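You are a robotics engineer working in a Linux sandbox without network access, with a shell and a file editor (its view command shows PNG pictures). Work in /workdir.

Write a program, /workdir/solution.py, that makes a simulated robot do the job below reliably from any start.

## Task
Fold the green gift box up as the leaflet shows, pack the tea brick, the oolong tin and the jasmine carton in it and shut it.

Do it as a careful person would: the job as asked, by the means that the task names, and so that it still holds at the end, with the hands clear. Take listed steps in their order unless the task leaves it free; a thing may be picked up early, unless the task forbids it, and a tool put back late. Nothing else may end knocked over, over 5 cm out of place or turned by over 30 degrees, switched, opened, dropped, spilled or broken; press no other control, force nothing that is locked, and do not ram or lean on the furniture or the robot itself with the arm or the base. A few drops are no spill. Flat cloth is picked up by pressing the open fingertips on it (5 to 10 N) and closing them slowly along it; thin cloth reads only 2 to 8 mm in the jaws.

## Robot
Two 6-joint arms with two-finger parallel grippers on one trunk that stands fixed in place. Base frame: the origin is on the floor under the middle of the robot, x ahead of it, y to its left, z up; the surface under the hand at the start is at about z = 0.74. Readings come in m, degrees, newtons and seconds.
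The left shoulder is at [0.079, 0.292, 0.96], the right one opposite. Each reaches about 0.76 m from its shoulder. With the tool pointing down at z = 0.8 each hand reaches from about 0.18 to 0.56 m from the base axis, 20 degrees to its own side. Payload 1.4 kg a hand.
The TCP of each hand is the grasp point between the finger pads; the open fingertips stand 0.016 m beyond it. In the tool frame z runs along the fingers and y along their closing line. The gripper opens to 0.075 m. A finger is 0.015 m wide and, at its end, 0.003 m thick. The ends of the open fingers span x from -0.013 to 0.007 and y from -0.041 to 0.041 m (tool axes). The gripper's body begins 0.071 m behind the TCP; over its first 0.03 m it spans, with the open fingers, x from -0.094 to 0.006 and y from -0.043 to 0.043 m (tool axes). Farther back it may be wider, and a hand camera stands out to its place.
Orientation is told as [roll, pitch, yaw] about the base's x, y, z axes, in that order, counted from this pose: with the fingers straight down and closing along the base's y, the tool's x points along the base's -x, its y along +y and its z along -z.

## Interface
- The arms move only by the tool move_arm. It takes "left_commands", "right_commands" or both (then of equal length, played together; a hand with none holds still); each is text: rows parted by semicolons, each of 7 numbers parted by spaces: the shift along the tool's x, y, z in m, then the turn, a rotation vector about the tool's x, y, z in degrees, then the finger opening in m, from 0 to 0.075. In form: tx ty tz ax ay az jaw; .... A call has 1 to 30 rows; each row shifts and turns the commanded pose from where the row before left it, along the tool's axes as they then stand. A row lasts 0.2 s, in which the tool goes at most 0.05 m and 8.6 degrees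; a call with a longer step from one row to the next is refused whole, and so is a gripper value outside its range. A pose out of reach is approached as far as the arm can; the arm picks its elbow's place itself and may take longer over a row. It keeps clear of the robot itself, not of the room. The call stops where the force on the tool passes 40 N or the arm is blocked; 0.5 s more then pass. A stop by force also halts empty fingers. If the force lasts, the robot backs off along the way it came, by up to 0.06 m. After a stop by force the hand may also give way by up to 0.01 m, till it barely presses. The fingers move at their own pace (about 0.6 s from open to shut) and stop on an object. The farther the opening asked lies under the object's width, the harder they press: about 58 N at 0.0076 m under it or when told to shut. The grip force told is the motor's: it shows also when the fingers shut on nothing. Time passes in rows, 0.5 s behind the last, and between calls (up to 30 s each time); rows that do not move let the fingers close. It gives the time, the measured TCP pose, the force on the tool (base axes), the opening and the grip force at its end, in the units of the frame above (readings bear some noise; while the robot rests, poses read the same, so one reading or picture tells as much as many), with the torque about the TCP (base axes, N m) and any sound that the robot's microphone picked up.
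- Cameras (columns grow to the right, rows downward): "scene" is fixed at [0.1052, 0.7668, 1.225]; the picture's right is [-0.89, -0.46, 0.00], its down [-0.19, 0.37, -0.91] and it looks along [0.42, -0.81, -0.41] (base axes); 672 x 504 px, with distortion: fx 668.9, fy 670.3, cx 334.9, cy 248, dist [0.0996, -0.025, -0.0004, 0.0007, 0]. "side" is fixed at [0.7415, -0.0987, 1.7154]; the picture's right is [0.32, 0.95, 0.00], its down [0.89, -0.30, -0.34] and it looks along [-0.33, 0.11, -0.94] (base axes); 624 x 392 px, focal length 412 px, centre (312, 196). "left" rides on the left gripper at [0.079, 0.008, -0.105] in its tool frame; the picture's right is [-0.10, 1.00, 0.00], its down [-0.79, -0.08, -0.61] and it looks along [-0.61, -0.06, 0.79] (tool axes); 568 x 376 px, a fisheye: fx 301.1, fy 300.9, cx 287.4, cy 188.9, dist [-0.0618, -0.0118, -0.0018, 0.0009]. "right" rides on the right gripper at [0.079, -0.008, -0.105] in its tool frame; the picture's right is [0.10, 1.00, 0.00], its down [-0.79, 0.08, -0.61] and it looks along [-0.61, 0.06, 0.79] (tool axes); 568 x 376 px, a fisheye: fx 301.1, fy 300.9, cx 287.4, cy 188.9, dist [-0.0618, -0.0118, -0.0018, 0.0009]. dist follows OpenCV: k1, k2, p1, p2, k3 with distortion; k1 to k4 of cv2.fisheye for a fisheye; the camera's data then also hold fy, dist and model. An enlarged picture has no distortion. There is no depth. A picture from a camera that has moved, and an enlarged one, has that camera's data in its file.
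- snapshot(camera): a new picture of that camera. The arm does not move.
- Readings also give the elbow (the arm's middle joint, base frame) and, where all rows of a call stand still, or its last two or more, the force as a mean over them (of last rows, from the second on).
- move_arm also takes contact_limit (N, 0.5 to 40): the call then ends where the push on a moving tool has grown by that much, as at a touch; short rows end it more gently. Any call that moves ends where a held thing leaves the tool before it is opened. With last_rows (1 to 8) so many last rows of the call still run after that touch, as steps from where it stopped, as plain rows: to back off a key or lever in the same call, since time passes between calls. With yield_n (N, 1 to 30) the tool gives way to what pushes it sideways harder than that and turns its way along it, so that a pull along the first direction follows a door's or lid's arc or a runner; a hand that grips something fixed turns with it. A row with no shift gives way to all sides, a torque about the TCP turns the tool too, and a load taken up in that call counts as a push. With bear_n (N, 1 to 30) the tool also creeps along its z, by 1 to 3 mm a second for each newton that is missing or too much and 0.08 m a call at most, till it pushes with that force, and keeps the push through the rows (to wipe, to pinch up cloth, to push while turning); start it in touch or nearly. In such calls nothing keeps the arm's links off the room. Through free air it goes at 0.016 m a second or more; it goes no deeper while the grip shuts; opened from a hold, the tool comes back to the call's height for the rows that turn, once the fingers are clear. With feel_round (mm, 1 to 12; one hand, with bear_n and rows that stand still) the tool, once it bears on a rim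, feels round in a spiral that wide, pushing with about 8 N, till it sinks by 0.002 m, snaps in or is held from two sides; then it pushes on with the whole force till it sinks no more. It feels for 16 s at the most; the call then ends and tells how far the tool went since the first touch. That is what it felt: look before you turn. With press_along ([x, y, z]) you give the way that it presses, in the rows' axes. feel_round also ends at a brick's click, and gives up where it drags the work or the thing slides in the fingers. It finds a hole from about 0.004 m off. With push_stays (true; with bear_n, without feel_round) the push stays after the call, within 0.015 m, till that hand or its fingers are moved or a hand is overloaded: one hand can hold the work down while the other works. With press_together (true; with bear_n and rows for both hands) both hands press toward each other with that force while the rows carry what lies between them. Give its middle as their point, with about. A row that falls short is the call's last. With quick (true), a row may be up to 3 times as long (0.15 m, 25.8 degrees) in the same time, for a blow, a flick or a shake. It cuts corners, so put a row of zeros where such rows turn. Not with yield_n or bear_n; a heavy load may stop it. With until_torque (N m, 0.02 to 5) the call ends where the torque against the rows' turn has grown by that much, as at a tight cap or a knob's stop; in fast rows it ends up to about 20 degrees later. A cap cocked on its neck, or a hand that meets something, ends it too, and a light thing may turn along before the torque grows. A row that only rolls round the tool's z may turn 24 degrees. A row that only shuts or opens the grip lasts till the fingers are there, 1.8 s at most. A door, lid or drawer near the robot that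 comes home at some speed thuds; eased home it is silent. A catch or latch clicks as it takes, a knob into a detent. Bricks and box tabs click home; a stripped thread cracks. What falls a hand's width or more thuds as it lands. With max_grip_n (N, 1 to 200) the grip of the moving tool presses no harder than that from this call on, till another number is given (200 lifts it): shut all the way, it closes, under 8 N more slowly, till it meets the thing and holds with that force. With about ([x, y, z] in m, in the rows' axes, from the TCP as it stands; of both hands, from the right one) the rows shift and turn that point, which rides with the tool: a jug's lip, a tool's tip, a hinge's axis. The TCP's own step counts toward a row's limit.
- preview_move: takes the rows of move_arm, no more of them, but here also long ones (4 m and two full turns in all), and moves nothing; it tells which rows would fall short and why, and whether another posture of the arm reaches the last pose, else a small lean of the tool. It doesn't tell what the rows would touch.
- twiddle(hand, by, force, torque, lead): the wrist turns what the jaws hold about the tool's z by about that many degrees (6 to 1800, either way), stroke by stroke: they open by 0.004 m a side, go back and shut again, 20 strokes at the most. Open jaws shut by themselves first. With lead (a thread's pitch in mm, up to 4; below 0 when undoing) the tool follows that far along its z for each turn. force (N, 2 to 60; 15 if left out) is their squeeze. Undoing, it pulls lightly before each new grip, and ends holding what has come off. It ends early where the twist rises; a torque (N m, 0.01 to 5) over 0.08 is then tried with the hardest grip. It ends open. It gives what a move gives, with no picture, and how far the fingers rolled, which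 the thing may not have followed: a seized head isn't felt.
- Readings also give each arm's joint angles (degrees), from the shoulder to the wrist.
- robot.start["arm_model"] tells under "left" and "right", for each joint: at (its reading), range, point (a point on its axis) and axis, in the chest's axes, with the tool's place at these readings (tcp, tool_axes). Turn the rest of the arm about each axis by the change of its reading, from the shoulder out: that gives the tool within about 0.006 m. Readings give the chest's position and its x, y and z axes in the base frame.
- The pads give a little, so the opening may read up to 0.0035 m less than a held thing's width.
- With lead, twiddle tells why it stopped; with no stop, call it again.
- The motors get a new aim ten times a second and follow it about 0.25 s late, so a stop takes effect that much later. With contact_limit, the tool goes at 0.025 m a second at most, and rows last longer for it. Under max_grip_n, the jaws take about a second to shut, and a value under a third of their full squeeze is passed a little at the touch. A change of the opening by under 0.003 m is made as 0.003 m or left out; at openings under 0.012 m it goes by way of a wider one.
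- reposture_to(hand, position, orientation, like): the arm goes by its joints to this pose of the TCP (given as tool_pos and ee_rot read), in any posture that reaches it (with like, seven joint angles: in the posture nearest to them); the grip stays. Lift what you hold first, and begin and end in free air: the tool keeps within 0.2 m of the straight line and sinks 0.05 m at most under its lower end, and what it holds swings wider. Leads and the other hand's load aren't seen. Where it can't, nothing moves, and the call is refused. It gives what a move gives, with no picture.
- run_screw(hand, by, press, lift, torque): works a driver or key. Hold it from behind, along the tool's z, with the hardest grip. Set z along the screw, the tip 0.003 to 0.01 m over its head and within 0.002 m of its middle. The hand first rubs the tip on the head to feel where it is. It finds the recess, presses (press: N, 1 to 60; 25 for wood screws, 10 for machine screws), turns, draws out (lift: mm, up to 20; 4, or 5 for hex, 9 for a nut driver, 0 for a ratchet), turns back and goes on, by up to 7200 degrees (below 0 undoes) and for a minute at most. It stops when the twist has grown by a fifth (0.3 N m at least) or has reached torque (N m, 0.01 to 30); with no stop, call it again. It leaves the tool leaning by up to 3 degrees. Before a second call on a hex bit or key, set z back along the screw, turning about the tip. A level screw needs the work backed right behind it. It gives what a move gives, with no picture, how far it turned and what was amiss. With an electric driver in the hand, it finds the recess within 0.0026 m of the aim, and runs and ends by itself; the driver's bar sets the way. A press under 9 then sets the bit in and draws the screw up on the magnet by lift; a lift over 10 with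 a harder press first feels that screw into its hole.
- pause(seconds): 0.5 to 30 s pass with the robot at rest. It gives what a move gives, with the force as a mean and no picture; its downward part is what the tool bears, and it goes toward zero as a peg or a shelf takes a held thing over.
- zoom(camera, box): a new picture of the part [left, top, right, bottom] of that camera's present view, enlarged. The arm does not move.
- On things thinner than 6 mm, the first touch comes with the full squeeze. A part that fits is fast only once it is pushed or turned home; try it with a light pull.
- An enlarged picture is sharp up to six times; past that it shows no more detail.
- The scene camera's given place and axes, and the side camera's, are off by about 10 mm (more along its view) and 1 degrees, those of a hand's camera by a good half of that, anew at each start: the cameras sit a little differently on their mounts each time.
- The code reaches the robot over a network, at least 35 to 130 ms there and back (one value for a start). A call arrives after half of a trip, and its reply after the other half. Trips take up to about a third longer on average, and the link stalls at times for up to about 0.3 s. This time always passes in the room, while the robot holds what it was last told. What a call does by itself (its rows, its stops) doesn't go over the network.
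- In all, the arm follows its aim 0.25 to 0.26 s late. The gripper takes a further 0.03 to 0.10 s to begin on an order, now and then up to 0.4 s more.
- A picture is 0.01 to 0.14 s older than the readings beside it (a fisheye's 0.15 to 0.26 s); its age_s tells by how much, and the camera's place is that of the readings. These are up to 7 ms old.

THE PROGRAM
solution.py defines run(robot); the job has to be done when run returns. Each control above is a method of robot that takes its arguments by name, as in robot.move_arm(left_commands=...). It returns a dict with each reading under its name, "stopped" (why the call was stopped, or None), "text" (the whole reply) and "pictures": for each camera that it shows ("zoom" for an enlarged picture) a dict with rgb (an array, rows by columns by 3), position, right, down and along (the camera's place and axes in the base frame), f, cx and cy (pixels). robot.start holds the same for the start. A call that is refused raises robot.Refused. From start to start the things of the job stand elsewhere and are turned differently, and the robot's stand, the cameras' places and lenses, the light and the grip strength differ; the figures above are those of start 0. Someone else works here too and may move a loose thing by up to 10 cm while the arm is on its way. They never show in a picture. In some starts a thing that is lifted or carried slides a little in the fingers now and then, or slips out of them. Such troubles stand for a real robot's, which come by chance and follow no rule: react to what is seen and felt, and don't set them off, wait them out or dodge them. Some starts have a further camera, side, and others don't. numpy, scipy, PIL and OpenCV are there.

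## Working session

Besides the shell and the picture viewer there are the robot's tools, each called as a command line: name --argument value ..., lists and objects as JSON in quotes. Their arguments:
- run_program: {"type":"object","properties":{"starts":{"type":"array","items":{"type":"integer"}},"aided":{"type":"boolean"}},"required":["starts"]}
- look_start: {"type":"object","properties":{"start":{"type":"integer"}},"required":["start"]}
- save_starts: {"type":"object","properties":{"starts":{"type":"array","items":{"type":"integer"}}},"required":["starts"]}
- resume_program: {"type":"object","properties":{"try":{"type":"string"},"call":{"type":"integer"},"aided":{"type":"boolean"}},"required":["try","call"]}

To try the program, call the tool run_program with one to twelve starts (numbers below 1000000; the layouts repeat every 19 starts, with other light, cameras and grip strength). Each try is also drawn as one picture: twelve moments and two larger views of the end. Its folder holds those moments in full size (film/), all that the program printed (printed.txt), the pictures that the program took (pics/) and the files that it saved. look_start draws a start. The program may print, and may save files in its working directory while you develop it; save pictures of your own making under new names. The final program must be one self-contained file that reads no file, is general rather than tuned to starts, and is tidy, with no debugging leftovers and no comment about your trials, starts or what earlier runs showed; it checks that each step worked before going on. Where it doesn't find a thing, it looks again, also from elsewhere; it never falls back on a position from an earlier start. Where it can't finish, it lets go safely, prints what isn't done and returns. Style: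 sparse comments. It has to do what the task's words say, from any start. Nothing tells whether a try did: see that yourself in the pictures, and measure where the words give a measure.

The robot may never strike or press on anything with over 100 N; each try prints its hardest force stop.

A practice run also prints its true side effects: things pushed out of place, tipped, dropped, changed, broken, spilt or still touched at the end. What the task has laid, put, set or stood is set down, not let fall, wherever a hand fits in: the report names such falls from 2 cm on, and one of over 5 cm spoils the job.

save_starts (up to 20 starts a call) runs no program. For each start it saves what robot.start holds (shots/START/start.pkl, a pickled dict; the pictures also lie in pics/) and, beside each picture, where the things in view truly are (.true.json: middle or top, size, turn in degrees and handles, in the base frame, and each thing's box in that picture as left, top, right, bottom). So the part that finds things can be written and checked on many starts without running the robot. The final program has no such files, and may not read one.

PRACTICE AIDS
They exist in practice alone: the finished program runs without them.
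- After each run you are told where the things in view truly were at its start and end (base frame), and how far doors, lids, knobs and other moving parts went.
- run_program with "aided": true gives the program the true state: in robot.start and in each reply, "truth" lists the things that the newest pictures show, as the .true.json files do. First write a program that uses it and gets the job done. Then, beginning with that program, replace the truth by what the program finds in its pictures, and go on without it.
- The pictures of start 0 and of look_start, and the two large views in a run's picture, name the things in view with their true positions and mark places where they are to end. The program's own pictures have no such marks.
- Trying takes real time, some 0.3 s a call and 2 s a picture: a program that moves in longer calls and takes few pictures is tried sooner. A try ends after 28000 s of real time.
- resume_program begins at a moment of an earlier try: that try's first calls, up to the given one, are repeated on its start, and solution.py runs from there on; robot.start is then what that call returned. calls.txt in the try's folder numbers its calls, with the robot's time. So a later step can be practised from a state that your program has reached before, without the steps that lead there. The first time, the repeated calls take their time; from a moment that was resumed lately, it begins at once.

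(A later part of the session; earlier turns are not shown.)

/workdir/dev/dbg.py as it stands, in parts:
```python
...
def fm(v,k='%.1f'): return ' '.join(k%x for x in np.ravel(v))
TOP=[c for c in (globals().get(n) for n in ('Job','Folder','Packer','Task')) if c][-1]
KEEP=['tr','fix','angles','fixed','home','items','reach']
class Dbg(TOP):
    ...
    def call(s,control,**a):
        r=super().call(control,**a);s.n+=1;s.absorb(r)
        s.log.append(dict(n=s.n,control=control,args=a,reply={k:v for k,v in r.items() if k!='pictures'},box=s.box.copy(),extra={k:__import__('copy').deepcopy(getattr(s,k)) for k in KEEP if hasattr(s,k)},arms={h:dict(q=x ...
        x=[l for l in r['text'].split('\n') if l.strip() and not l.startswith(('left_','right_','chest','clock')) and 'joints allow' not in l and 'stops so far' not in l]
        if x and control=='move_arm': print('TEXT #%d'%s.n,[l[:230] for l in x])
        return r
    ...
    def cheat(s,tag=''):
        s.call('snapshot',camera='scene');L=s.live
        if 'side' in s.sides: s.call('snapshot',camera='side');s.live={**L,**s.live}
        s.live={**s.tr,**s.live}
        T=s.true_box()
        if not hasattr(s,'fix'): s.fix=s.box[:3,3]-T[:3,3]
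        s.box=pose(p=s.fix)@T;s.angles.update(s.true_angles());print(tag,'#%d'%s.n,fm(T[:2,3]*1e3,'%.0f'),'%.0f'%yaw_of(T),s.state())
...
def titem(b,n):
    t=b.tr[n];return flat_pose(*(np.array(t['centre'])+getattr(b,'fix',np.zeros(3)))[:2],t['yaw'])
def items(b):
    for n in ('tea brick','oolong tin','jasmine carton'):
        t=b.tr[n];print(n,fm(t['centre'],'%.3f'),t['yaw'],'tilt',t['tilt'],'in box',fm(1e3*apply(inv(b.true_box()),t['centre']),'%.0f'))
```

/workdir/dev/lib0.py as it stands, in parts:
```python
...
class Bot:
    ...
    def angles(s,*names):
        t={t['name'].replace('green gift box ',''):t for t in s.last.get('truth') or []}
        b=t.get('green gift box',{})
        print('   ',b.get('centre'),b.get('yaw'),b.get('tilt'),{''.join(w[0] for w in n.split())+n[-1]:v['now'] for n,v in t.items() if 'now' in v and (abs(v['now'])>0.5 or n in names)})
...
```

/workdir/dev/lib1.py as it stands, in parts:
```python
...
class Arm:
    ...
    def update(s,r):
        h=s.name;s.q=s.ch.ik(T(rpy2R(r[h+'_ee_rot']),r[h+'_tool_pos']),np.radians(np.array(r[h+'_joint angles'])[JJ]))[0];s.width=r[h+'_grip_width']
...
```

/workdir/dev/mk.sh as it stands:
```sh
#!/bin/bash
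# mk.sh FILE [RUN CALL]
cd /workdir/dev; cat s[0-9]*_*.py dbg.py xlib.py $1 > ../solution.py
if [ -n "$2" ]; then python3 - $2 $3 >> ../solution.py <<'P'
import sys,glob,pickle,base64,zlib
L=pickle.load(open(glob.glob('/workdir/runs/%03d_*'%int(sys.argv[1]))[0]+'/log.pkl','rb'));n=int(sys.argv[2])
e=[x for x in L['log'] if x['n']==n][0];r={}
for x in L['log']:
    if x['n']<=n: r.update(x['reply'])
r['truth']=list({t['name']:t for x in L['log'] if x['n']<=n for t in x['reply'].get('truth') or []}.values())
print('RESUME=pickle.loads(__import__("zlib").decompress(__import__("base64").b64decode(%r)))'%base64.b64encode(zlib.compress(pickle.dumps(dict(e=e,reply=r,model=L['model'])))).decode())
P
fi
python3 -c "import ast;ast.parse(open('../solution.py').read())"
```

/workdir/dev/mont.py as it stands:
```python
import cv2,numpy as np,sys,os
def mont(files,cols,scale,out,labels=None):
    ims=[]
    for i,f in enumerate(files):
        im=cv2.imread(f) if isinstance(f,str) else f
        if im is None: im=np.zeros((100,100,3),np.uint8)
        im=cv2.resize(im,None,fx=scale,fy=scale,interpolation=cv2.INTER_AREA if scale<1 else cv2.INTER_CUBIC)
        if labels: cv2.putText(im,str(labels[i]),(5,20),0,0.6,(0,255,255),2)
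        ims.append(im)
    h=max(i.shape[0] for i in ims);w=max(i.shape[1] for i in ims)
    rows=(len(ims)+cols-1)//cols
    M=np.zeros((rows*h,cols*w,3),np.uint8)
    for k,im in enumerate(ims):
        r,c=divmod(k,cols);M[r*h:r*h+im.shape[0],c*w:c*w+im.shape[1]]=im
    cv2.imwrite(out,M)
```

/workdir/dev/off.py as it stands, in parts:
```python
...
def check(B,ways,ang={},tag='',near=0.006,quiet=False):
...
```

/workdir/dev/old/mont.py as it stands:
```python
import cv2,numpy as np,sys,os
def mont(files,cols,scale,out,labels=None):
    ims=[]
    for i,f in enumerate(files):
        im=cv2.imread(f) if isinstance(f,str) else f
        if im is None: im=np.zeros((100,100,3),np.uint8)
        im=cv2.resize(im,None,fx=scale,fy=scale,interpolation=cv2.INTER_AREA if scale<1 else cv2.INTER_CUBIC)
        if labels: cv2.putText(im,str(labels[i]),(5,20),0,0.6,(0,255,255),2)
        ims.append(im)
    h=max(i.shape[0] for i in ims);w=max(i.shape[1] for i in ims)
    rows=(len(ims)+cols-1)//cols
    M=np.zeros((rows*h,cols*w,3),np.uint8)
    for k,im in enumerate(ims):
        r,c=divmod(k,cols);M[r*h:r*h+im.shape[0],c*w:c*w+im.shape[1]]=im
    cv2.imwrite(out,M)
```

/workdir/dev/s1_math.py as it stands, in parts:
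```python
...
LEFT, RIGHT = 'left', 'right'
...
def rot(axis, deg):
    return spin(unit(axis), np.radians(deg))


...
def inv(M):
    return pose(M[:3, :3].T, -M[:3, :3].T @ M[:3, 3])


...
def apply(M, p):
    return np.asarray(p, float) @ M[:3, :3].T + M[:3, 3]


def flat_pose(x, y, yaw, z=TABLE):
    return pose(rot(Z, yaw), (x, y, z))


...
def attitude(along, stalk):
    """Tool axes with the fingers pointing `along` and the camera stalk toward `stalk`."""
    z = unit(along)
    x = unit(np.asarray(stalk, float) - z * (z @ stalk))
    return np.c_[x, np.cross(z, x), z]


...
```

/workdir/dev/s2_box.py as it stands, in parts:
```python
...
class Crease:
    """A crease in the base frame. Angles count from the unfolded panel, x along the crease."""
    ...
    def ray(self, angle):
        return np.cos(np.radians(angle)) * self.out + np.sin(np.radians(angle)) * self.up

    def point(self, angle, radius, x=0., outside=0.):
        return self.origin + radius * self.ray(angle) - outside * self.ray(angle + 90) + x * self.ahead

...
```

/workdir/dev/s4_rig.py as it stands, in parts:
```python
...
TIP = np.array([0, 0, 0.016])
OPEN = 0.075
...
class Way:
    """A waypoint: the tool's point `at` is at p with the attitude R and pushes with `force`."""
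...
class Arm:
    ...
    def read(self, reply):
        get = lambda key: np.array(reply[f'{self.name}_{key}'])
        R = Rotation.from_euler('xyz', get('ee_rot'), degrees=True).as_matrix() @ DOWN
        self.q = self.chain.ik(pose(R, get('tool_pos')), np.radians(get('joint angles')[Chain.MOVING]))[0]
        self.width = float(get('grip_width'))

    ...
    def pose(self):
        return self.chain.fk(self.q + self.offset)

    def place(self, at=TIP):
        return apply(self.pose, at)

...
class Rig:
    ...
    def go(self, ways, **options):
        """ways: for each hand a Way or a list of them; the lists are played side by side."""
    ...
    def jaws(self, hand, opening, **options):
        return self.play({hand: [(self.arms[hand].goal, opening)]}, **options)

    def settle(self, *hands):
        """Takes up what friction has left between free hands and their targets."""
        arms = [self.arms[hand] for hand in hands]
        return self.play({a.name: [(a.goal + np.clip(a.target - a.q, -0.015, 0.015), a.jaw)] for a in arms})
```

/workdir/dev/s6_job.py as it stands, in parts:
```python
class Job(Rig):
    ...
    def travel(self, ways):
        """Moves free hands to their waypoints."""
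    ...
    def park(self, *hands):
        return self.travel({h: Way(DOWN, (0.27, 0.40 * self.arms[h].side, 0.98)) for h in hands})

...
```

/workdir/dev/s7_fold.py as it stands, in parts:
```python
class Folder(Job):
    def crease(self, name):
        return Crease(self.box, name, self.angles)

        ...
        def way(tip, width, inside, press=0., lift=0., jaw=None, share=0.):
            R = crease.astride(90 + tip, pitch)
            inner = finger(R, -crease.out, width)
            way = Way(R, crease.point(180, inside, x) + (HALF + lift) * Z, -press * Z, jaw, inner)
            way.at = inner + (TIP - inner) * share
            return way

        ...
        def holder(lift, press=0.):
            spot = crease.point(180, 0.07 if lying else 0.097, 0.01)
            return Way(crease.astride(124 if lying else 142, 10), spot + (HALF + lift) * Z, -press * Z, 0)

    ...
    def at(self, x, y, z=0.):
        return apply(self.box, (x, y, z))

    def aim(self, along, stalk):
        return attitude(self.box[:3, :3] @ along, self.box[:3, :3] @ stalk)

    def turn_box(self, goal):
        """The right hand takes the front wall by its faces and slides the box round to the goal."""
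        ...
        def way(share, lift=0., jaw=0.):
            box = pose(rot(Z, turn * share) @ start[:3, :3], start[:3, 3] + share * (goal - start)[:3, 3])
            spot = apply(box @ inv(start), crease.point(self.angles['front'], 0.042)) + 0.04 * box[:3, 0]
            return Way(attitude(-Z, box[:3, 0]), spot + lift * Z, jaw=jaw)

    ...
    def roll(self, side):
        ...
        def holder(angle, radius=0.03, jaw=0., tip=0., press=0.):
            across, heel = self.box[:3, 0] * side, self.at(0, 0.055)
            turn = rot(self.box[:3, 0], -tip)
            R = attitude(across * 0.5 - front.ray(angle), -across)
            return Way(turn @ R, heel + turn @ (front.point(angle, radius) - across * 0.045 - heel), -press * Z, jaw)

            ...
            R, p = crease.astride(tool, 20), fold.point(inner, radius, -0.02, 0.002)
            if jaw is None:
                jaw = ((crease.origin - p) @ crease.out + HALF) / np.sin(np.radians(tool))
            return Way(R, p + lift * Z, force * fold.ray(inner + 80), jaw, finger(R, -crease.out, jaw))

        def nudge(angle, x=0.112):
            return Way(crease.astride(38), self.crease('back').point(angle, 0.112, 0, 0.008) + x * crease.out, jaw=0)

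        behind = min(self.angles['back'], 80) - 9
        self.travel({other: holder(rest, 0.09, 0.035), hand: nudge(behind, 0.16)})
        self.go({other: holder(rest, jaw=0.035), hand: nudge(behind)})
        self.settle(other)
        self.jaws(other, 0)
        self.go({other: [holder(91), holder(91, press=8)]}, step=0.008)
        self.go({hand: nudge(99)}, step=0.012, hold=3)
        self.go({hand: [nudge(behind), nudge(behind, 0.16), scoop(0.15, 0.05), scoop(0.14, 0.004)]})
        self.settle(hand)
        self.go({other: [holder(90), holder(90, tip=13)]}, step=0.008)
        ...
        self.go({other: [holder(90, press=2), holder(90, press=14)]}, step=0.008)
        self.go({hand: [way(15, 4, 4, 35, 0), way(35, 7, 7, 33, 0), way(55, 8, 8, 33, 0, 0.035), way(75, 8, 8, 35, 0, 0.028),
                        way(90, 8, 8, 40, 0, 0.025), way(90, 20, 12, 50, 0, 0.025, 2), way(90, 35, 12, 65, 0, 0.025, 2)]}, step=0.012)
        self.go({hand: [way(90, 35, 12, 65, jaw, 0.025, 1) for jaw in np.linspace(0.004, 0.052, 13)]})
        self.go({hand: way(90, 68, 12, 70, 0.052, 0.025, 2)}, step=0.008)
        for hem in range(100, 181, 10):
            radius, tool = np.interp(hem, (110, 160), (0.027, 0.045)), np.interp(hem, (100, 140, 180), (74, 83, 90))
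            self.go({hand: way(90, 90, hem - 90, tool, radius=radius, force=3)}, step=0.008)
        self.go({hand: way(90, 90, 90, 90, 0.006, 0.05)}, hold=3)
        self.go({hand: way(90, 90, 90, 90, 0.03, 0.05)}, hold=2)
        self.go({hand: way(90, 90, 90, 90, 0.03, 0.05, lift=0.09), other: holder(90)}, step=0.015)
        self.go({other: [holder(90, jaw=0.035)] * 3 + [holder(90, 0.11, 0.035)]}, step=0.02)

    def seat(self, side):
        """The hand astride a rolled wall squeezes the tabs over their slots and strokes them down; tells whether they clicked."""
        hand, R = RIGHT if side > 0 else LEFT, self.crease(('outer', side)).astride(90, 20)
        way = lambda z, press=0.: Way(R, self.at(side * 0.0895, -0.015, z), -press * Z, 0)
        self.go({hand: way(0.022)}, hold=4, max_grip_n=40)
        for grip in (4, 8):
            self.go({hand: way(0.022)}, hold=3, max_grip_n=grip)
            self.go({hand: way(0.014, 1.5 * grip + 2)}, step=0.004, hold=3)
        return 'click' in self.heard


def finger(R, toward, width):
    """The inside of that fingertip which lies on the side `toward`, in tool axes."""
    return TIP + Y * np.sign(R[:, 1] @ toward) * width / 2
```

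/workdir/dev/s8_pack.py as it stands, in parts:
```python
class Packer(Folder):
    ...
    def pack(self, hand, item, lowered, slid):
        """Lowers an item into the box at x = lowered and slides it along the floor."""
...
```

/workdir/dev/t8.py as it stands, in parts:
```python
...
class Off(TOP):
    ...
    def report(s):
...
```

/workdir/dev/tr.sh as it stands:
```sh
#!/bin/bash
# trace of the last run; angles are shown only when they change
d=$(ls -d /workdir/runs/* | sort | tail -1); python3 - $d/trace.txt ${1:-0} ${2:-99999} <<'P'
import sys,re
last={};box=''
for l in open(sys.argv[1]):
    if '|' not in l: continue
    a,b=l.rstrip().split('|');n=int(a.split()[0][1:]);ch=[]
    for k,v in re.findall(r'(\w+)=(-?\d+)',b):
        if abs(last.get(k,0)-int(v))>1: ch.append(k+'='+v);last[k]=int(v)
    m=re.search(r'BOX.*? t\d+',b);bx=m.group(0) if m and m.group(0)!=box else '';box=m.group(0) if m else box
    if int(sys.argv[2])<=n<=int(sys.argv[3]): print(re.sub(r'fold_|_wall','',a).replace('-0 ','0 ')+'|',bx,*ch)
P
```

```bash
cd /workdir/dev; python3 - <<'E'
s=open('s7_fold.py').read()
a=s.index("    def seat(self, side):");b=s.index("def finger(R, toward")
s=s[:a]+'''    def seat(self, side):
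        """Squeezes a rolled wall's tabs over their slots and presses on its top, until they click."""
        hand, astride = RIGHT if side > 0 else LEFT, self.crease(('outer', side)).astride(90, 26)
        across = self.aim((0, 0.4, -1), side * X)
        squeeze = lambda z, jaw, press=0.: Way(astride, self.at(side * 0.088, -0.018, z), -press * Z, jaw)
        top = lambda lift, press=0.: Way(across, self.at(side * 0.086, 0, 0.061 + lift), -press * Z, 0)
        for attempt in range(4):
            if attempt and 'click' not in self.heard:
                self.go({hand: [squeeze(0.09, 0.04), squeeze(0.022, 0.04)]})
                self.go({hand: squeeze(0.022, 0)}, hold=4)
                self.go({hand: [squeeze(0.02, 0, 8)] + [squeeze(0.02, 0.012, 8)] * 5}, step=0.008)
                self.go({hand: [squeeze(0.02, 0.04)] * 3 + [squeeze(0.09, 0.04)]}, step=0.02)
            if 'click' in self.heard:
                break
            self.go({hand: [top(0.03)] * 3 + [top(0.005)]})
            self.settle(hand)
            self.go({hand: [top(0, 3), top(0, 18)]}, step=0.005, hold=2)
            self.go({hand: [top(0), top(0.03)]}, step=0.015)
        return 'click' in self.heard


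'''+s[b:]
s=s.replace("""        self.go({hand: way(90, 90, 90, 90, 0.006, 0.05)}, hold=3)
        self.go({hand: way(90, 90, 90, 90, 0.03, 0.05)}, hold=2)
""","""        self.go({hand: way(90, 90, 90, 90, 0.006, 0.05)}, hold=3)
        self.go({hand: way(90, 90, 90, 90, 0.012, 0.055)}, hold=4)
        self.go({hand: way(90, 90, 90, 90, 0.03, 0.05)}, hold=2)
""")
open('s7_fold.py','w').write(s)
E
cat > x8.py <<'E'
def main(b):
    b.cheat();side=-1
    b.travel({LEFT:Way(b.aim((0,.4,-1),-X),b.at(-.086,0,.1),jaw=0)})
    print(b.seat(-1));b.park(LEFT);b.cheat('seated')
    b.pack(LEFT,titem(b,'tea brick'),-0.03,-0.03)
    b.pack(LEFT,titem(b,'oolong tin'),0.03,-0.008);b.park(LEFT)
    b.pack(RIGHT,titem(b,'jasmine carton'),0.043,0.041);b.park(RIGHT);b.cheat();items(b)
E
./mk.sh x8.py 54 348; python3 dry.py 88
```

```text
dry: 8 lines []
```

resume_program --try "054_start1" --call 348 --aided true

```text
start 1: the program ran to its end; ended at 724 s after 51 calls; force stops 0; side effects: gift jasmine is still touched; oolong tin was let fall 4 cm into its place; picture: runs/057_start1/film.png
truly, at the start (base frame, m): green gift box middle [0.416, -0.169, 0.741], turned 175.0 degrees; tea brick middle [0.422, 0.198, 0.75], turned -94.0 degrees; green gift box inside top [0.415, -0.173, 0.743], turned 175.0 degrees; oolong tin middle [0.396, 0.279, 0.751], turned -149.0 degrees; jasmine carton middle [0.462, -0.5, 0.751], turned 97.0 degrees; green gift box right back ear middle [0.296, -0.241, 0.741], turned to 0.0 degrees (shut 90.0, open 0.0); green gift box right outer wall middle [0.294, -0.159, 0.741], turned to -0.0 degrees (shut 90.0, open 0.0); green gift box back wall middle [0.409, -0.252, 0.741], turned to -0.0 degrees (shut 90.0,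 open 0.0); green gift box right lid wing middle [0.299, -0.325, 0.741], turned to 0.0 degrees (shut 90.0, open 0.0); green gift box right wall top middle [0.261, -0.156, 0.741], turned to 0.0 degrees (shut 90.0, open 0.0); green gift box right inner wall middle [0.23, -0.153, 0.741], turned to 0.0 degrees (shut 90.0, open 0.0); green gift box lid middle [0.402, -0.333, 0.741], turned to -0.0 degrees (shut 90.0, open 0.0); green gift box right front ear middle [0.309, -0.078, 0.741], turned to -0.0 degrees (shut 90.0, open 0.0); green gift box front wall middle [0.423, -0.087, 0.741], turned to 0.0 degrees (shut 90.0, open 0.0); green gift box tuck flap middle [0.395, -0.41, 0.741], turned to -0.0 degrees (shut 90.0, open 0.0); green gift box left back ear middle [0.522, -0.26, 0.741], turned to 0.0 degrees (shut 90.0, open 0.0)
truly, at the end (base frame, m): green gift box middle [0.286, 0.106, 0.796], turned -63.0 degrees; tea brick middle [0.286, 0.344, 0.75], turned -88.0 degrees; green gift box inside top [0.287, 0.106, 0.792], turned -63.0 degrees; oolong tin middle [0.291, 0.274, 0.753], turned -83.0 degrees; jasmine carton middle [0.462, -0.497, 0.751], turned 97.0 degrees; green gift box left wall top middle [0.271, 0.242, 0.796], turned to 51.9 degrees (shut 90.0, open 0.0); green gift box left outer wall middle [0.256, 0.215, 0.796], turned to 52.6 degrees (shut 90.0, open 0.0); green gift box left inner wall middle [0.291, 0.219, 0.796], turned to 67.1 degrees (shut 90.0, open 0.0); green gift box left front ear middle [0.269, 0.199, 0.826], turned to 88.2 degrees (shut 90.0, open 0.0); green gift box left lid wing middle [0.338, 0.249, 0.742], turned to -0.1 degrees (shut 90.0, open 0.0); green gift box front wall middle [0.311, 0.119, 0.85], turned to 89.8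 degrees (shut 90.0, open 0.0); green gift box lid middle [0.384, 0.157, 0.742], turned to 0.0 degrees (shut 90.0, open 0.0); green gift box back wall middle [0.312, 0.119, 0.742], turned to 89.7 degrees (shut 90.0, open 0.0); green gift box tuck flap middle [0.453, 0.192, 0.746], turned to 10.2 degrees (shut 90.0, open 0.0); green gift box right inner wall middle [0.353, 0.043, 0.796], turned to 96.9 degrees (shut 90.0, open 0.0); green gift box right wall top middle [0.38, 0.052, 0.796], turned to 82.4 degrees (shut 90.0, open 0.0)
truly, parts that move: green gift box right back ear turns from 90 (shut) to 0 (open) degrees: 0 at the start, 0 to 89.5 on the way, 89.5 at the end; green gift box right outer wall turns from 90 (shut) to 0 (open) degrees: -0 at the start, -0 to 89.6 on the way, 89.6 at the end; green gift box back wall turns from 90 (shut) to 0 (open) degrees: -0 at the start, -0 to 90.6 on the way, 89.7 at the end; green gift box right lid wing turns from 90 (shut) to 0 (open) degrees: 0 at the start, 0 to 1.3 on the way, 0 at the end; green gift box right wall top turns from 90 (shut) to 0 (open) degrees: 0 at the start, 0 to 82.4 on the way, 82.4 at the end; green gift box right inner wall turns from 90 (shut) to 0 (open) degrees: 0 at the start, 0 to 97 on the way, 96.9 at the end; green gift box lid turns from 90 (shut) to 0 (open) degrees: -0 at the start, -5.8 to 0.2 on the way, 0 at the end; green gift box right front ear turns from 90 (shut) to 0 (open) degrees: -0 at the start, -0 to -0 on the way, -0 at the end
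 #350 373 5 -89 back=91 front=90 Lbe=90 Lfe=90 Linn=106 Lout=90 Ltop=70 lid=3 Rbe=90 Rfe=90 Rinn=97 Rout=90 Rtop=82 tuck=10
TEXT #368 ['heard: click, click']
True
seated #374 284 314 -89 BOX 0 0 191 y0 t7 back=89 front=90 Lbe=90 Lfe=90 Linn=123 Lout=90 Ltop=56 lid=-3 Rbe=90 Rfe=90 Rinn=97 Rout=90 Rtop=82 tuck=10
TEXT #375 ['heard: thud']
TEXT #381 ["left hand out of reach, approached as far as the arm can: row 4 (row 4: the arm would meet the robot's body; short by 0.011 m and 0.0 degrees)"]
TEXT #382 ["left hand out of reach, approached as far as the arm can: row 1 (row 1: the arm would meet the robot's body; short by 0.007 m and 0.0 degrees)"]
TEXT #383 ["left hand out of reach, approached as far as the arm can: row 1 (row 1: the arm would meet the robot's body; short by 0.026 m and 0.0 degrees)"]
TEXT #385 ["left hand out of reach, approached as far as the arm can: row 1 (row 1: the arm would meet the robot's body; short by 0.014 m and 0.0 degrees)"]
TEXT #391 ["left hand out of reach, approached as far as the arm can: row 3 (row 3: the arm would meet the robot's body; short by 0.005 m and 0.0 degrees)"]
TEXT #392 ["left hand out of reach, approached as far as the arm can: row 1 (row 1: the arm would meet the robot's body; short by 0.007 m and 0.0 degrees)"]
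TEXT #393 ["left hand out of reach, approached as far as the arm can: row 1 (row 1: the arm would meet the robot's body; short by 0.021 m and 0.0 degrees)"]
TEXT #395 ["left hand out of reach, approached as far as the arm can: row 1 (row 1: the arm would meet the robot's body; short by 0.034 m and 0.0 degrees)"]
GIVEUP the right hand cannot reach a pose that it needs [('main', 1043), ('pack', 959), ('go', 435)]
```

```bash
cd /workdir/dev; ./tr.sh 300 372
```

```text
#351 main:1039 l -84 0 100 f 0 0 0 g0 |  back=91 front=90 Linn=106 Lout=90 Ltop=70 Rinn=97 Rtop=82 tuck=10
#352 seat:900 l -86 -2 66 f 0 0 -1 g0 |  Rout=90
#353 seat:901 l -86 -1 66 f 0 1 -1 g0 | 
#354 seat:902 l -88 -5 58 f 0 0 -18 g0 | 
#355 seat:903 l -88 -2 86 f 1 -1 2 g0 | 
#356 seat:894 l -89 -19 23 f 0 0 -1 g40 |  Rbe=90
#357 seat:895 l -90 -19 23 f 0 0 -1 g8 |  Linn=112 Ltop=68
#358 seat:896 l -94 -25 14 f 0 0 -6 g11 | BOX -4 -3 -0 y1 t0 Linn=109 Ltop=70
#359 seat:897 l -91 -21 87 f 0 0 1 g40 | 
#360 seat:900 l -89 0 66 f 1 0 -1 g0 | 
#361 seat:901 l -87 0 66 f 1 0 -1 g0 | 
#362 seat:902 l -88 -4 58 f 0 0 -17 g0 | 
#363 seat:903 l -89 -3 87 f 1 -1 1 g0 | 
#364 seat:894 l -89 -19 22 f 1 0 -1 g40 | 
#365 seat:895 l -90 -20 21 f 0 0 0 g8 | BOX -0 -2 1 y1 t0
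#366 seat:896 l -93 -24 14 f 0 -1 -6 g11 | BOX -4 -5 -0 y1 t0
#367 seat:897 l -91 -22 85 f 0 -1 2 g40 | BOX -19 -6 21 y-2 t13 Linn=66 Lout=79 Ltop=56
#368 seat:900 l -57 19 85 f -3 0 -4 g11 | BOX -27 -61 23 y-80 t13 Linn=100 Lout=90 Ltop=80
#369 seat:901 l -71 8 72 f -4 1 -4 g12 | BOX -42 -78 17 y-81 t11
#370 seat:902 l -80 -7 46 f -2 -1 -10 g12 | BOX -45 -93 1 y-83 t1 Linn=103 Ltop=77 lid=-6
#371 seat:903 l -78 9 93 f -1 -2 1 g9 | BOX -46 -68 26 y-84 t13 Linn=120 Ltop=59
#372 park:598 l -403 -97 241 f 1 0 -1 g8 | BOX -311 -84 191 y0 t7 back=89 Linn=123 Ltop=56 lid=-3
```

```bash
cd /workdir/dev; cat > x8.py <<'E'
def main(b):
    b.cheat();a=b.arms[LEFT]
    def rep(t):
        T=b.tr;r=b.log[-1]['reply'];print(t,'w %.1f F %.1f'%(1e3*a.width,r['left_finger_force']),[T['left '+k]['now'] for k in ('outer wall','wall top','inner wall')],fm(1e3*apply(inv(b.box),a.place()),'%.0f'))
    for j in (0.004,0.0095,0.004,0.0102,0.006,0.0108):
        b.jaws(LEFT,j,hold=4);rep(j)
        if 'click' in b.heard: break
E
./mk.sh x8.py 54 341; python3 dry.py 88 2>&1 | tail -1
```

```text
dry: 8 lines []
```

resume_program --try "054_start1" --call 341 --aided true

```text
start 1: the program ran to its end; ended at 617 s after 4 calls; force stops 0; side effects: gift box front is still touched; gift box left inner is still touched; picture: runs/058_start1/film.png
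truly, at the start (base frame, m): green gift box middle [0.416, -0.169, 0.741], turned 175.0 degrees; tea brick middle [0.422, 0.198, 0.75], turned -94.0 degrees; green gift box inside top [0.415, -0.173, 0.743], turned 175.0 degrees; oolong tin middle [0.396, 0.279, 0.751], turned -149.0 degrees; jasmine carton middle [0.462, -0.5, 0.751], turned 97.0 degrees; green gift box right back ear middle [0.296, -0.241, 0.741], turned to 0.0 degrees (shut 90.0, open 0.0); green gift box right outer wall middle [0.294, -0.159, 0.741], turned to -0.0 degrees (shut 90.0, open 0.0); green gift box back wall middle [0.409, -0.252, 0.741], turned to -0.0 degrees (shut 90.0, open 0.0); green gift box right lid wing middle [0.299, -0.325, 0.741], turned to 0.0 degrees (shut 90.0, open 0.0); green gift box right wall top middle [0.261, -0.156, 0.741], turned to 0.0 degrees (shut 90.0, open 0.0); green gift box right inner wall middle [0.23, -0.153, 0.741], turned to 0.0 degrees (shut 90.0, open 0.0); green gift box lid middle [0.402, -0.333, 0.741], turned to -0.0 degrees (shut 90.0, open 0.0); green gift box right front ear middle [0.309, -0.078, 0.741], turned to -0.0 degrees (shut 90.0, open 0.0); green gift box front wall middle [0.423, -0.087, 0.741], turned to 0.0 degrees (shut 90.0, open 0.0); green gift box tuck flap middle [0.395, -0.41, 0.741], turned to -0.0 degrees (shut 90.0, open 0.0); green gift box left back ear middle [0.522, -0.26, 0.741], turned to 0.0 degrees (shut 90.0, open 0.0)
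truly, at the end (base frame, m): green gift box middle [0.374, 0.004, 0.742], turned -89.0 degrees; tea brick middle [0.362, 0.412, 0.75], turned -89.0 degrees; green gift box inside top [0.378, 0.004, 0.743], turned -89.0 degrees; oolong tin middle [0.461, 0.412, 0.751], turned -89.0 degrees; jasmine carton middle [0.462, -0.5, 0.751], turned 97.0 degrees; green gift box left front ear middle [0.342, 0.094, 0.769], turned to 89.5 degrees (shut 90.0, open 0.0); green gift box left inner wall middle [0.372, 0.091, 0.772], turned to 100.2 degrees (shut 90.0, open 0.0); green gift box left outer wall middle [0.372, 0.098, 0.771], turned to 89.7 degrees (shut 90.0, open 0.0); green gift box left wall top middle [0.372, 0.094, 0.8], turned to 80.1 degrees (shut 90.0, open 0.0); green gift box front wall middle [0.32, 0.003, 0.77], turned to 90.0 degrees (shut 90.0, open 0.0); green gift box left back ear middle [0.402, 0.095, 0.769], turned to 89.5 degrees (shut 90.0, open 0.0); green gift box right inner wall middle [0.376, -0.082, 0.772], turned to 97.0 degrees (shut 90.0, open 0.0); green gift box right wall top middle [0.376, -0.086, 0.8], turned to 82.2 degrees (shut 90.0, open 0.0); green gift box right outer wall middle [0.376, -0.089, 0.771], turned to 89.6 degrees (shut 90.0, open 0.0); green gift box right back ear middle [0.406, -0.085, 0.769], turned to 89.5 degrees (shut 90.0, open 0.0); green gift box left lid wing middle [0.424, 0.108, 0.853], turned to 1.1 degrees (shut 90.0, open 0.0)
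truly, parts that move: green gift box right back ear turns from 90 (shut) to 0 (open) degrees: 0 at the start, 0 to 89.5 on the way, 89.5 at the end; green gift box right outer wall turns from 90 (shut) to 0 (open) degrees: -0 at the start, -0 to 89.6 on the way, 89.6 at the end; green gift box back wall turns from 90 (shut) to 0 (open) degrees: -0 at the start, -0 to 90.6 on the way, 90.6 at the end; green gift box right lid wing turns from 90 (shut) to 0 (open) degrees: 0 at the start, 0 to 1.3 on the way, 1.3 at the end; green gift box right wall top turns from 90 (shut) to 0 (open) degrees: 0 at the start, 0 to 82.2 on the way, 82.2 at the end; green gift box right inner wall turns from 90 (shut) to 0 (open) degrees: 0 at the start, 0 to 97.1 on the way, 97 at the end; green gift box lid turns from 90 (shut) to 0 (open) degrees: -0 at the start, -0 to 3 on the way, 3 at the end; green gift box right front ear turns from 90 (shut) to 0 (open) degrees: -0 at the start, -0 to 89.5 on the way, 89.5 at the end
 #343 374 4 -89 back=91 front=90 Lbe=90 Lfe=90 Linn=111 Lout=90 Ltop=69 lid=3 Rbe=90 Rfe=90 Rinn=97 Rout=90 Rtop=82 tuck=10
0.004 w 8.7 F 41.7 [90.0, 70.1, 110.0] -92 -20 19
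TEXT #345 ['heard: click, click']
0.0095 w 9.9 F 1.3 [89.7, 80.1, 100.2] -93 -20 17
```

```bash
cd /workdir/dev; python3 - <<'E'
s=open('s7_fold.py').read()
a=s.index("        self.go({hand: way(90, 90, 90, 90, 0.006, 0.05)}, hold=3)");b=s.index("def finger(R, toward")
s=s[:a]+'''        for jaw in (0.0095, 0.0101, 0.009, 0.0098, 0.0106):
            if self.heard.count('click') < 2:
                self.go({hand: way(90, 90, 90, 90, 0.004, 0.05)}, hold=3)
                self.jaws(hand, jaw, hold=4)
        clicked = 'click' in self.heard
        jaw = 0.03 if clicked else OPEN
        self.go({hand: way(90, 90, 90, 90, jaw, 0.05)}, hold=2)
        self.go({hand: way(90, 90, 90, 90, jaw, 0.05, lift=0.07), other: holder(90)}, step=0.015)
        self.go({other: [holder(90, jaw=0.035)] * 3 + [holder(90, 0.11, 0.035)]}, step=0.02)
        return clicked


'''+s[b:]
s=s.replace("""        behind = min(self.angles['back'], 80) - 9
""","""        behind, self.heard = min(self.angles['back'], 80) - 9, ''
""")
open('s7_fold.py','w').write(s)
E
cat > t13.py <<'E'
from off import *
ang={'front':90,'back':90,'tuck':10}
for s in (-1,1): ang.update({('front ear',s):90,('back ear',s):90,('outer',s):90,('top',s):82,('inner',s):98})
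B=flat_pose(.38,0,-90)
for side,h in ((1,RIGHT),(-1,LEFT))[:1]:
  for g in (25,40,55,70):
    for lid,phi in ((0,10),(0,45),(0,75),(-5,100),(-10,125)):
        ang.update(lid=lid,tuck=phi);c=Crease(B,'tuck',ang);out=B[:3,0]*side
        R=attitude(-c.ray(phi)*np.cos(np.radians(g))-out*np.sin(np.radians(g)),c.ray(phi))
        ARMS[h].target=ARMS[h].chain.rest
        check(B,{h:Way(R,c.point(phi,0.022)+out*0.045,jaw=0.003)},ang,'g%d lid%d phi%d'%(g,lid,phi))
E
python3 t13.py
```

```text
g25 lid0 phi10 r q 22 19 101 41 71 113 mar 5 trunk 229 z 182/202 xmax 0.48 tuck:-0
g25 lid0 phi45 r q 29 3 138 -11 86 110 mar 8 trunk 165 z 172/166 xmax 0.43 tuck:-0
g25 lid0 phi75 r q 33 20 158 -74 97 98 mar 14 trunk 46 z 152/134 xmax 0.42 tuck:-0
g25 lid-5 phi100 r UNREACH 214 q 33 46 166 -88 98 87
g25 lid-10 phi125 r UNREACH 495 q 30 73 175 -88 92 77
g40 lid0 phi10 r q 17 20 109 29 55 110 mar 8 trunk 228 z 164/172 xmax 0.49 tuck:-0
g40 lid0 phi45 r q 20 9 140 -22 66 106 mar 12 trunk 156 z 152/145 xmax 0.45 tuck:-0
g40 lid0 phi75 r q 23 25 154 -78 72 96 mar 10 trunk 61 z 145/126 xmax 0.44 tuck:-0
g40 lid-5 phi100 r UNREACH 149 q 23 46 157 -88 73 88
g40 lid-10 phi125 r UNREACH 383 q 21 58 175 -88 69 81
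g55 lid0 phi10 r q 13 24 114 16 39 110 mar 8 trunk 194 z 137/142 xmax 0.49 tuck:-0
g55 lid0 phi45 r q 15 19 137 -32 46 104 mar 14 trunk 156 z 133/123 xmax 0.47 tuck:-0 Rwin:2
g55 lid0 phi75 r q 16 32 147 -77 50 95 mar 11 trunk 93 z 137/118 xmax 0.46 tuck:-0 Rwin:3
g55 lid-5 phi100 r UNREACH 77 q 15 46 145 -88 50 88
g55 lid-10 phi125 r UNREACH 203 q 15 58 145 -88 49 82
g70 lid0 phi10 r q 11 31 119 -4 24 116 mar 2 trunk 156 z 113/115 xmax 0.50 lid:-1 tuck:-0 Rwin:-1
g70 lid0 phi45 r q 11 31 132 -43 29 107 mar 11 trunk 156 z 116/104 xmax 0.49 lid:-1 tuck:-0 Rwin:-1
g70 lid0 phi75 r q 12 39 136 -75 31 96 mar 13 trunk 127 z 130/111 xmax 0.49 lid:-1 tuck:-0 Rwin:-1
g70 lid-5 phi100 r UNREACH 22 q 11 47 133 -88 31 88
g70 lid-10 phi125 r UNREACH 92 q 11 55 129 -88 30 81
```

```bash
cd /workdir/dev; cat > s9_lid.py <<'E'
class Closer(Packer):
    def fold_wing(self, side, end):
        """One hand holds the lid upright from above; a fingertip of the other swings the wing round past its place."""
        hand, other = (RIGHT, LEFT)[::side]
        across, rest = self.box[:3, 0] * side, self.angles['wing', side]
        upright = {**self.angles, 'lid': 87 - self.angles['back']}
        crease = Crease(self.box, ('wing', side), upright)

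        def holder(angles, lift=0., jaw=0., press=0.):
            fold = Crease(self.box, 'tuck', angles)
            return Way(attitude(across * 0.5 - fold.out, -across), fold.point(0, lift - 0.01) - across * 0.015, -press * fold.out, jaw)

        def way(angle, gap=0.):
            yaw = np.interp(angle, (0, 70, 160), (12, 0, -22))
            R = self.aim(rot(Z, yaw * side) @ (-side, 0, -0.36), -Z)
            return Way(R, crease.point(angle, 0.038, 0.014, np.interp(angle, (0, 70, 130, 160), (0.008, 0.002, 0.003, 0.005)) + gap), jaw=0)

        self.travel({other: holder(self.angles, 0.08, 0.05)})
        self.go({other: holder(self.angles, jaw=0.05)})
        self.settle(other)
        self.jaws(other, 0)
        self.go({other: [holder(upright), holder(upright, press=12)]}, step=0.008)
        aside = way(rest, 0.018)
        self.travel({hand: Way(aside.pose[:3, :3], apply(aside.pose, TIP) + across * 0.05, jaw=0)})
        self.go({hand: aside})
        self.go({hand: [way(a) for a in np.linspace(rest, 120, 7)]}, step=0.012)
        reached = self.sweep(hand, crease, 120, end, way)
        self.call('pause', seconds=7)
        self.go({hand: [way(a) for a in np.linspace(reached, 80, 5)] + [way(80, 0.06)]}, step=0.015)
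        self.go({other: [holder(upright)] + [holder(upright, jaw=0.04)] * 3 + [holder(upright, 0.08, 0.04)]}, step=0.02)

    def lid_finger(self, lid, gap=0., radius=0.055, force=0.):
        """The right fingertips on the outside of the lid."""
        crease = self.crease('lid')
        R = self.crease('back').astride(np.interp(lid, (0, 50, 90), (35, 55, 70)), 15)
        return Way(R, crease.point(lid, radius, 0, 0.003 + gap), force * crease.ray(lid + 90), 0)

    def fold_tuck(self, end):
        """The left hand takes the tuck by its faces, bends it, and draws the lid forward until the right one can take it over."""
        def grip(lid, tuck, radius=0.025, jaw=0., press=0.):
            fold = Crease(self.box, 'tuck', {**self.angles, 'lid': lid})
            return Way(fold.astride(tuck, 30), fold.point(tuck, radius, 0.005), -press * fold.out, jaw)

        lid, tuck = self.angles['lid'], self.angles['tuck']
        self.travel({LEFT: grip(lid, tuck, 0.09, 0.045)})
        self.go({LEFT: grip(lid, tuck, jaw=0.045)})
        self.settle(LEFT)
        self.jaws(LEFT, 0)
        self.go({LEFT: [grip(a, b, press=5) for a, b in np.linspace((lid, tuck), (-10, end), 8)]}, step=0.012, turn=5, hold=5)
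        self.go({LEFT: [grip(a, b, press=4) for a, b in np.linspace((-10, end), (40, 66), 6)]}, step=0.012, turn=5)
        self.travel({RIGHT: self.lid_finger(40, 0.04)})
        self.go({RIGHT: self.lid_finger(40, force=2)}, step=0.012)
        self.go({LEFT: [grip(40, 66, jaw=0.02)] * 3 + [grip(40, 66, 0.08, 0.02)]}, step=0.02)

    def shut_lid(self):
        """The right hand lowers the lid while the left one keeps the tuck behind the front wall."""
        def guide(lid, tuck, gap=0., force=0.):
            fold = Crease(self.box, 'tuck', {**self.angles, 'lid': lid})
            R = self.crease('front').astride(np.interp(lid + tuck, (110, 160), (55, 35)), 15)
            return Way(R, fold.point(tuck, 0.036, 0, 0.003 + gap), force * fold.ray(tuck + 90), 0)

        self.travel({LEFT: guide(48, 60, 0.03)})
        self.go({RIGHT: self.lid_finger(48, force=2)}, step=0.008)
        for lid, tuck in ((48, 66), (48, 80), (48, 95), (48, 112), (55, 112), (62, 112), (67, 110)):
            self.go({LEFT: guide(lid, tuck, force=2), RIGHT: self.lid_finger(lid, force=2)}, step=0.008)
        self.go({LEFT: guide(60, 100, 0.04)})
        for lid in (75, 83, 90):
            self.go({RIGHT: self.lid_finger(lid, force=5)}, step=0.008)
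        self.go({RIGHT: self.lid_finger(90, force=12)}, step=0.008)
        self.call('pause', seconds=10)
        self.go({RIGHT: [self.lid_finger(90), self.lid_finger(90, 0.08)]}, step=0.012)


E
sed -i "s/('Job','Folder','Packer','Task')/('Job','Folder','Packer','Closer','Task')/" dbg.py
cat > t14.py <<'E'
from t8 import *
class O(Off):
    def sweep(s,hand,crease,start,end,way,*a,**k):
        s.go({hand:[way(t) for t in np.linspace(start,end,4)]});return end
ang={'front':90,'back':90,'tuck':10}
for s in (-1,1): ang.update({('front ear',s):90,('back ear',s):90,('outer',s):90,('top',s):82,('inner',s):98})
o=O(flat_pose(.38,0,-90),ang);o.fold_wing(1,158);o.report()
ang.update({('wing',1):90,('wing',-1):90})
o=O(flat_pose(.38,0,-90),ang);o.turn_box(flat_pose(.39,0,180));o.cur={};o.report()
for h in ARMS: ARMS[h].target=ARMS[h].chain.rest
o=O(flat_pose(.39,0,180),ang);o.fold_tuck(118);o.angles.update(lid=48,tuck=70);o.shut_lid();o.report()
E
python3 t14.py
```

```text
fold_wing:18 l  mar J4:14 trunk 129 z 231/196 gap 9000 
fold_wing:19 l  mar J4:33 trunk 132 z 151/197 gap 9000 tuck:1
fold_wing:22 l  mar J4:24 trunk 107 z 151/195 gap 9000 lid:-1 tuck:-1
fold_wing:24 r UNREACH
fold_wing:25 r  mar J6:4 trunk 98 z 116/68 gap 95 
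fold_wing:26 r  mar J6:5 trunk 105 z 117/68 gap 47 Rwin:-1
sweep:4 r  mar J5:31 trunk 141 z 118/70 gap 30 tuck:0 Rwin:2
fold_wing:29 r  mar J5:18 trunk 141 z 118/70 gap 30 tuck:0 Rwin:2
fold_wing:30 l  mar J4:5 trunk 105 z 150/192 gap 126 lid:-1 tuck:-1
turn_box:121 r  mar J4:30 trunk 134 z 103/174 gap 9000 
turn_box:122 r  mar J4:42 trunk 126 z 43/114 gap 9000 
turn_box:127 r  mar J4:26 trunk 82 z 43/114 gap 9000 front:-1 Lwin:-1 lid:-1 tuck:2
turn_box:130 r  mar J4:8 trunk 87 z 133/188 gap 9000 
fold_tuck:45 l  mar J4:31 trunk 175 z 245/203 gap 9000 
fold_tuck:46 l  mar J4:45 trunk 125 z 181/202 gap 9000 
fold_tuck:49 l UNREACH2 mar J4:22 trunk 79 z 156/135 gap 9000 tuck:-1
fold_tuck:50 l UNREACH
fold_tuck:51 r  mar J3:56 trunk 113 z 127/154 gap 9000 lid:-1
fold_tuck:52 r  mar J3:56 trunk 105 z 101/129 gap 9000 lid:-1 tuck:-1
fold_tuck:53 l UNREACH
shut_lid:62 l  mar J3:60 trunk 124 z 147/180 gap 94 
shut_lid:63 r  mar J3:59 trunk 104 z 96/128 gap 90 lid:-0
shut_lid:65 l  mar J5:44 trunk 104 z 62/68 gap 44 tuck:-1
shut_lid:65 r  mar J3:59 trunk 103 z 81/122 gap 43 lid:-1
shut_lid:66 l  mar J5:41 trunk 106 z 90/96 gap 89 
shut_lid:68 r  mar J3:66 trunk 97 z 60/111 gap 84 lid:-1
shut_lid:69 r  mar J4:64 trunk 84 z 60/111 gap 84 lid:-1
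shut_lid:71 r  mar J4:53 trunk 106 z 60/111 gap 84 lid:-1
```

```bash
cd /workdir/dev; cat > t13.py <<'E'
from off import *
ang={'front':90,'back':90,'tuck':10,('wing',1):90,('wing',-1):90}
for s in (-1,1): ang.update({('front ear',s):90,('back ear',s):90,('outer',s):90,('top',s):82,('inner',s):98})
for bx,by in ((.39,0),(.44,0),(.44,-.08)):
  B=flat_pose(bx,by,180)
  for p in (15,30,45):
    for lid,phi in ((-10,118),(40,66)):
        ang.update(lid=lid,tuck=phi);c=Crease(B,'tuck',ang)
        ARMS[LEFT].target=ARMS[LEFT].chain.rest
        check(B,{LEFT:Way(c.astride(phi,p),c.point(phi,0.025,.005),jaw=0.003)},ang,'%.2f %.2f p%d lid%d'%(bx,by,p,lid))
B=flat_pose(.38,0,-90);ang.update(lid=-3,tuck=0)
for a,yaw,rolls in ((0,12,(20,35)),(0,0,(0,20)),(90,0,(0,20)),(158,-22,(0,-20)),(158,-12,(-10,-25))):
    for roll in rolls:
        ang['wing',1]=a;c=Crease(B,('wing',1),ang);al=rot(Z,yaw)@(-1,0,-.36);ARMS[RIGHT].target=ARMS[RIGHT].chain.rest
        check(B,{RIGHT:Way(attitude(B[:3,:3]@al,B[:3,:3]@rot(al,roll)@-Z),c.point(a,.038,.014,.005),jaw=0)},ang,'w%d yaw%d roll%d'%(a,yaw,roll),near=.012)
E
python3 t13.py
```

```text
0.39 0.00 p15 lid-10 l UNREACH 188 q 27 69 126 -88 46 113
0.39 0.00 p15 lid40 l UNREACH 257 q 14 74 136 -88 33 118
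0.39 0.00 p30 lid-10 l UNREACH 241 q 32 64 144 -88 64 107
0.39 0.00 p30 lid40 l UNREACH 358 q 18 69 168 -88 50 110
0.39 0.00 p45 lid-10 l UNREACH 290 q 40 60 159 -88 86 104
0.39 0.00 p45 lid40 l UNREACH 411 q 25 72 175 -88 71 105
0.44 0.00 p15 lid-10 l UNREACH 123 q 24 71 108 -88 43 115
0.44 0.00 p15 lid40 l UNREACH 171 q 12 75 115 -88 31 118
0.44 0.00 p30 lid-10 l UNREACH 145 q 28 66 124 -88 61 108
0.44 0.00 p30 lid40 l UNREACH 204 q 15 69 134 -88 48 111
0.44 0.00 p45 lid-10 l UNREACH 167 q 34 62 134 -88 81 105
0.44 0.00 p45 lid40 l UNREACH 272 q 21 65 154 -88 67 106
0.44 -0.08 p15 lid-10 l UNREACH 59 q 33 74 94 -88 51 109
0.44 -0.08 p15 lid40 l UNREACH 118 q 23 74 107 -88 41 113
0.44 -0.08 p30 lid-10 l UNREACH 76 q 38 68 108 -88 70 105
0.44 -0.08 p30 lid40 l UNREACH 146 q 27 69 123 -88 59 107
0.44 -0.08 p45 lid-10 l UNREACH 80 q 44 65 115 -88 90 103
0.44 -0.08 p45 lid40 l UNREACH 177 q 33 65 135 -88 80 104
w0 yaw12 roll20 r q 4 51 75 75 21 -93 mar 13 trunk 101 z 117/71 xmax 0.56 Rwin:-0
w0 yaw12 roll35 r q 4 54 71 77 21 -78 mar 11 trunk 96 z 117/80 xmax 0.57 Rwin:-1
w0 yaw0 roll0 r q 4 33 106 32 20 -80 mar 18 trunk 154 z 117/69 xmax 0.51 Rwin:-1
w0 yaw0 roll20 r q 3 36 101 34 20 -60 mar 18 trunk 135 z 117/71 xmax 0.53 Rwin:-1
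w90 yaw0 roll0 r q 9 23 122 10 22 -64 mar 20 trunk 195 z 119/71 xmax 0.47 Rwin:1
w90 yaw0 roll20 r q 9 26 118 13 22 -45 mar 20 trunk 176 z 119/73 xmax 0.49 Rwin:1
w158 yaw-22 roll0 r q 20 20 139 -40 45 -21 mar 36 trunk 140 z 118/70 xmax 0.45 Rwin:1
w158 yaw-22 roll-20 r q 21 18 142 -43 47 -40 mar 33 trunk 126 z 118/72 xmax 0.43 Rwin:1
w158 yaw-12 roll-10 r q 17 21 134 -29 35 -41 mar 33 trunk 164 z 118/69 xmax 0.45 Rwin:1
w158 yaw-12 roll-25 r q 18 20 137 -31 36 -55 mar 34 trunk 152 z 118/74 xmax 0.45 Rwin:0
```

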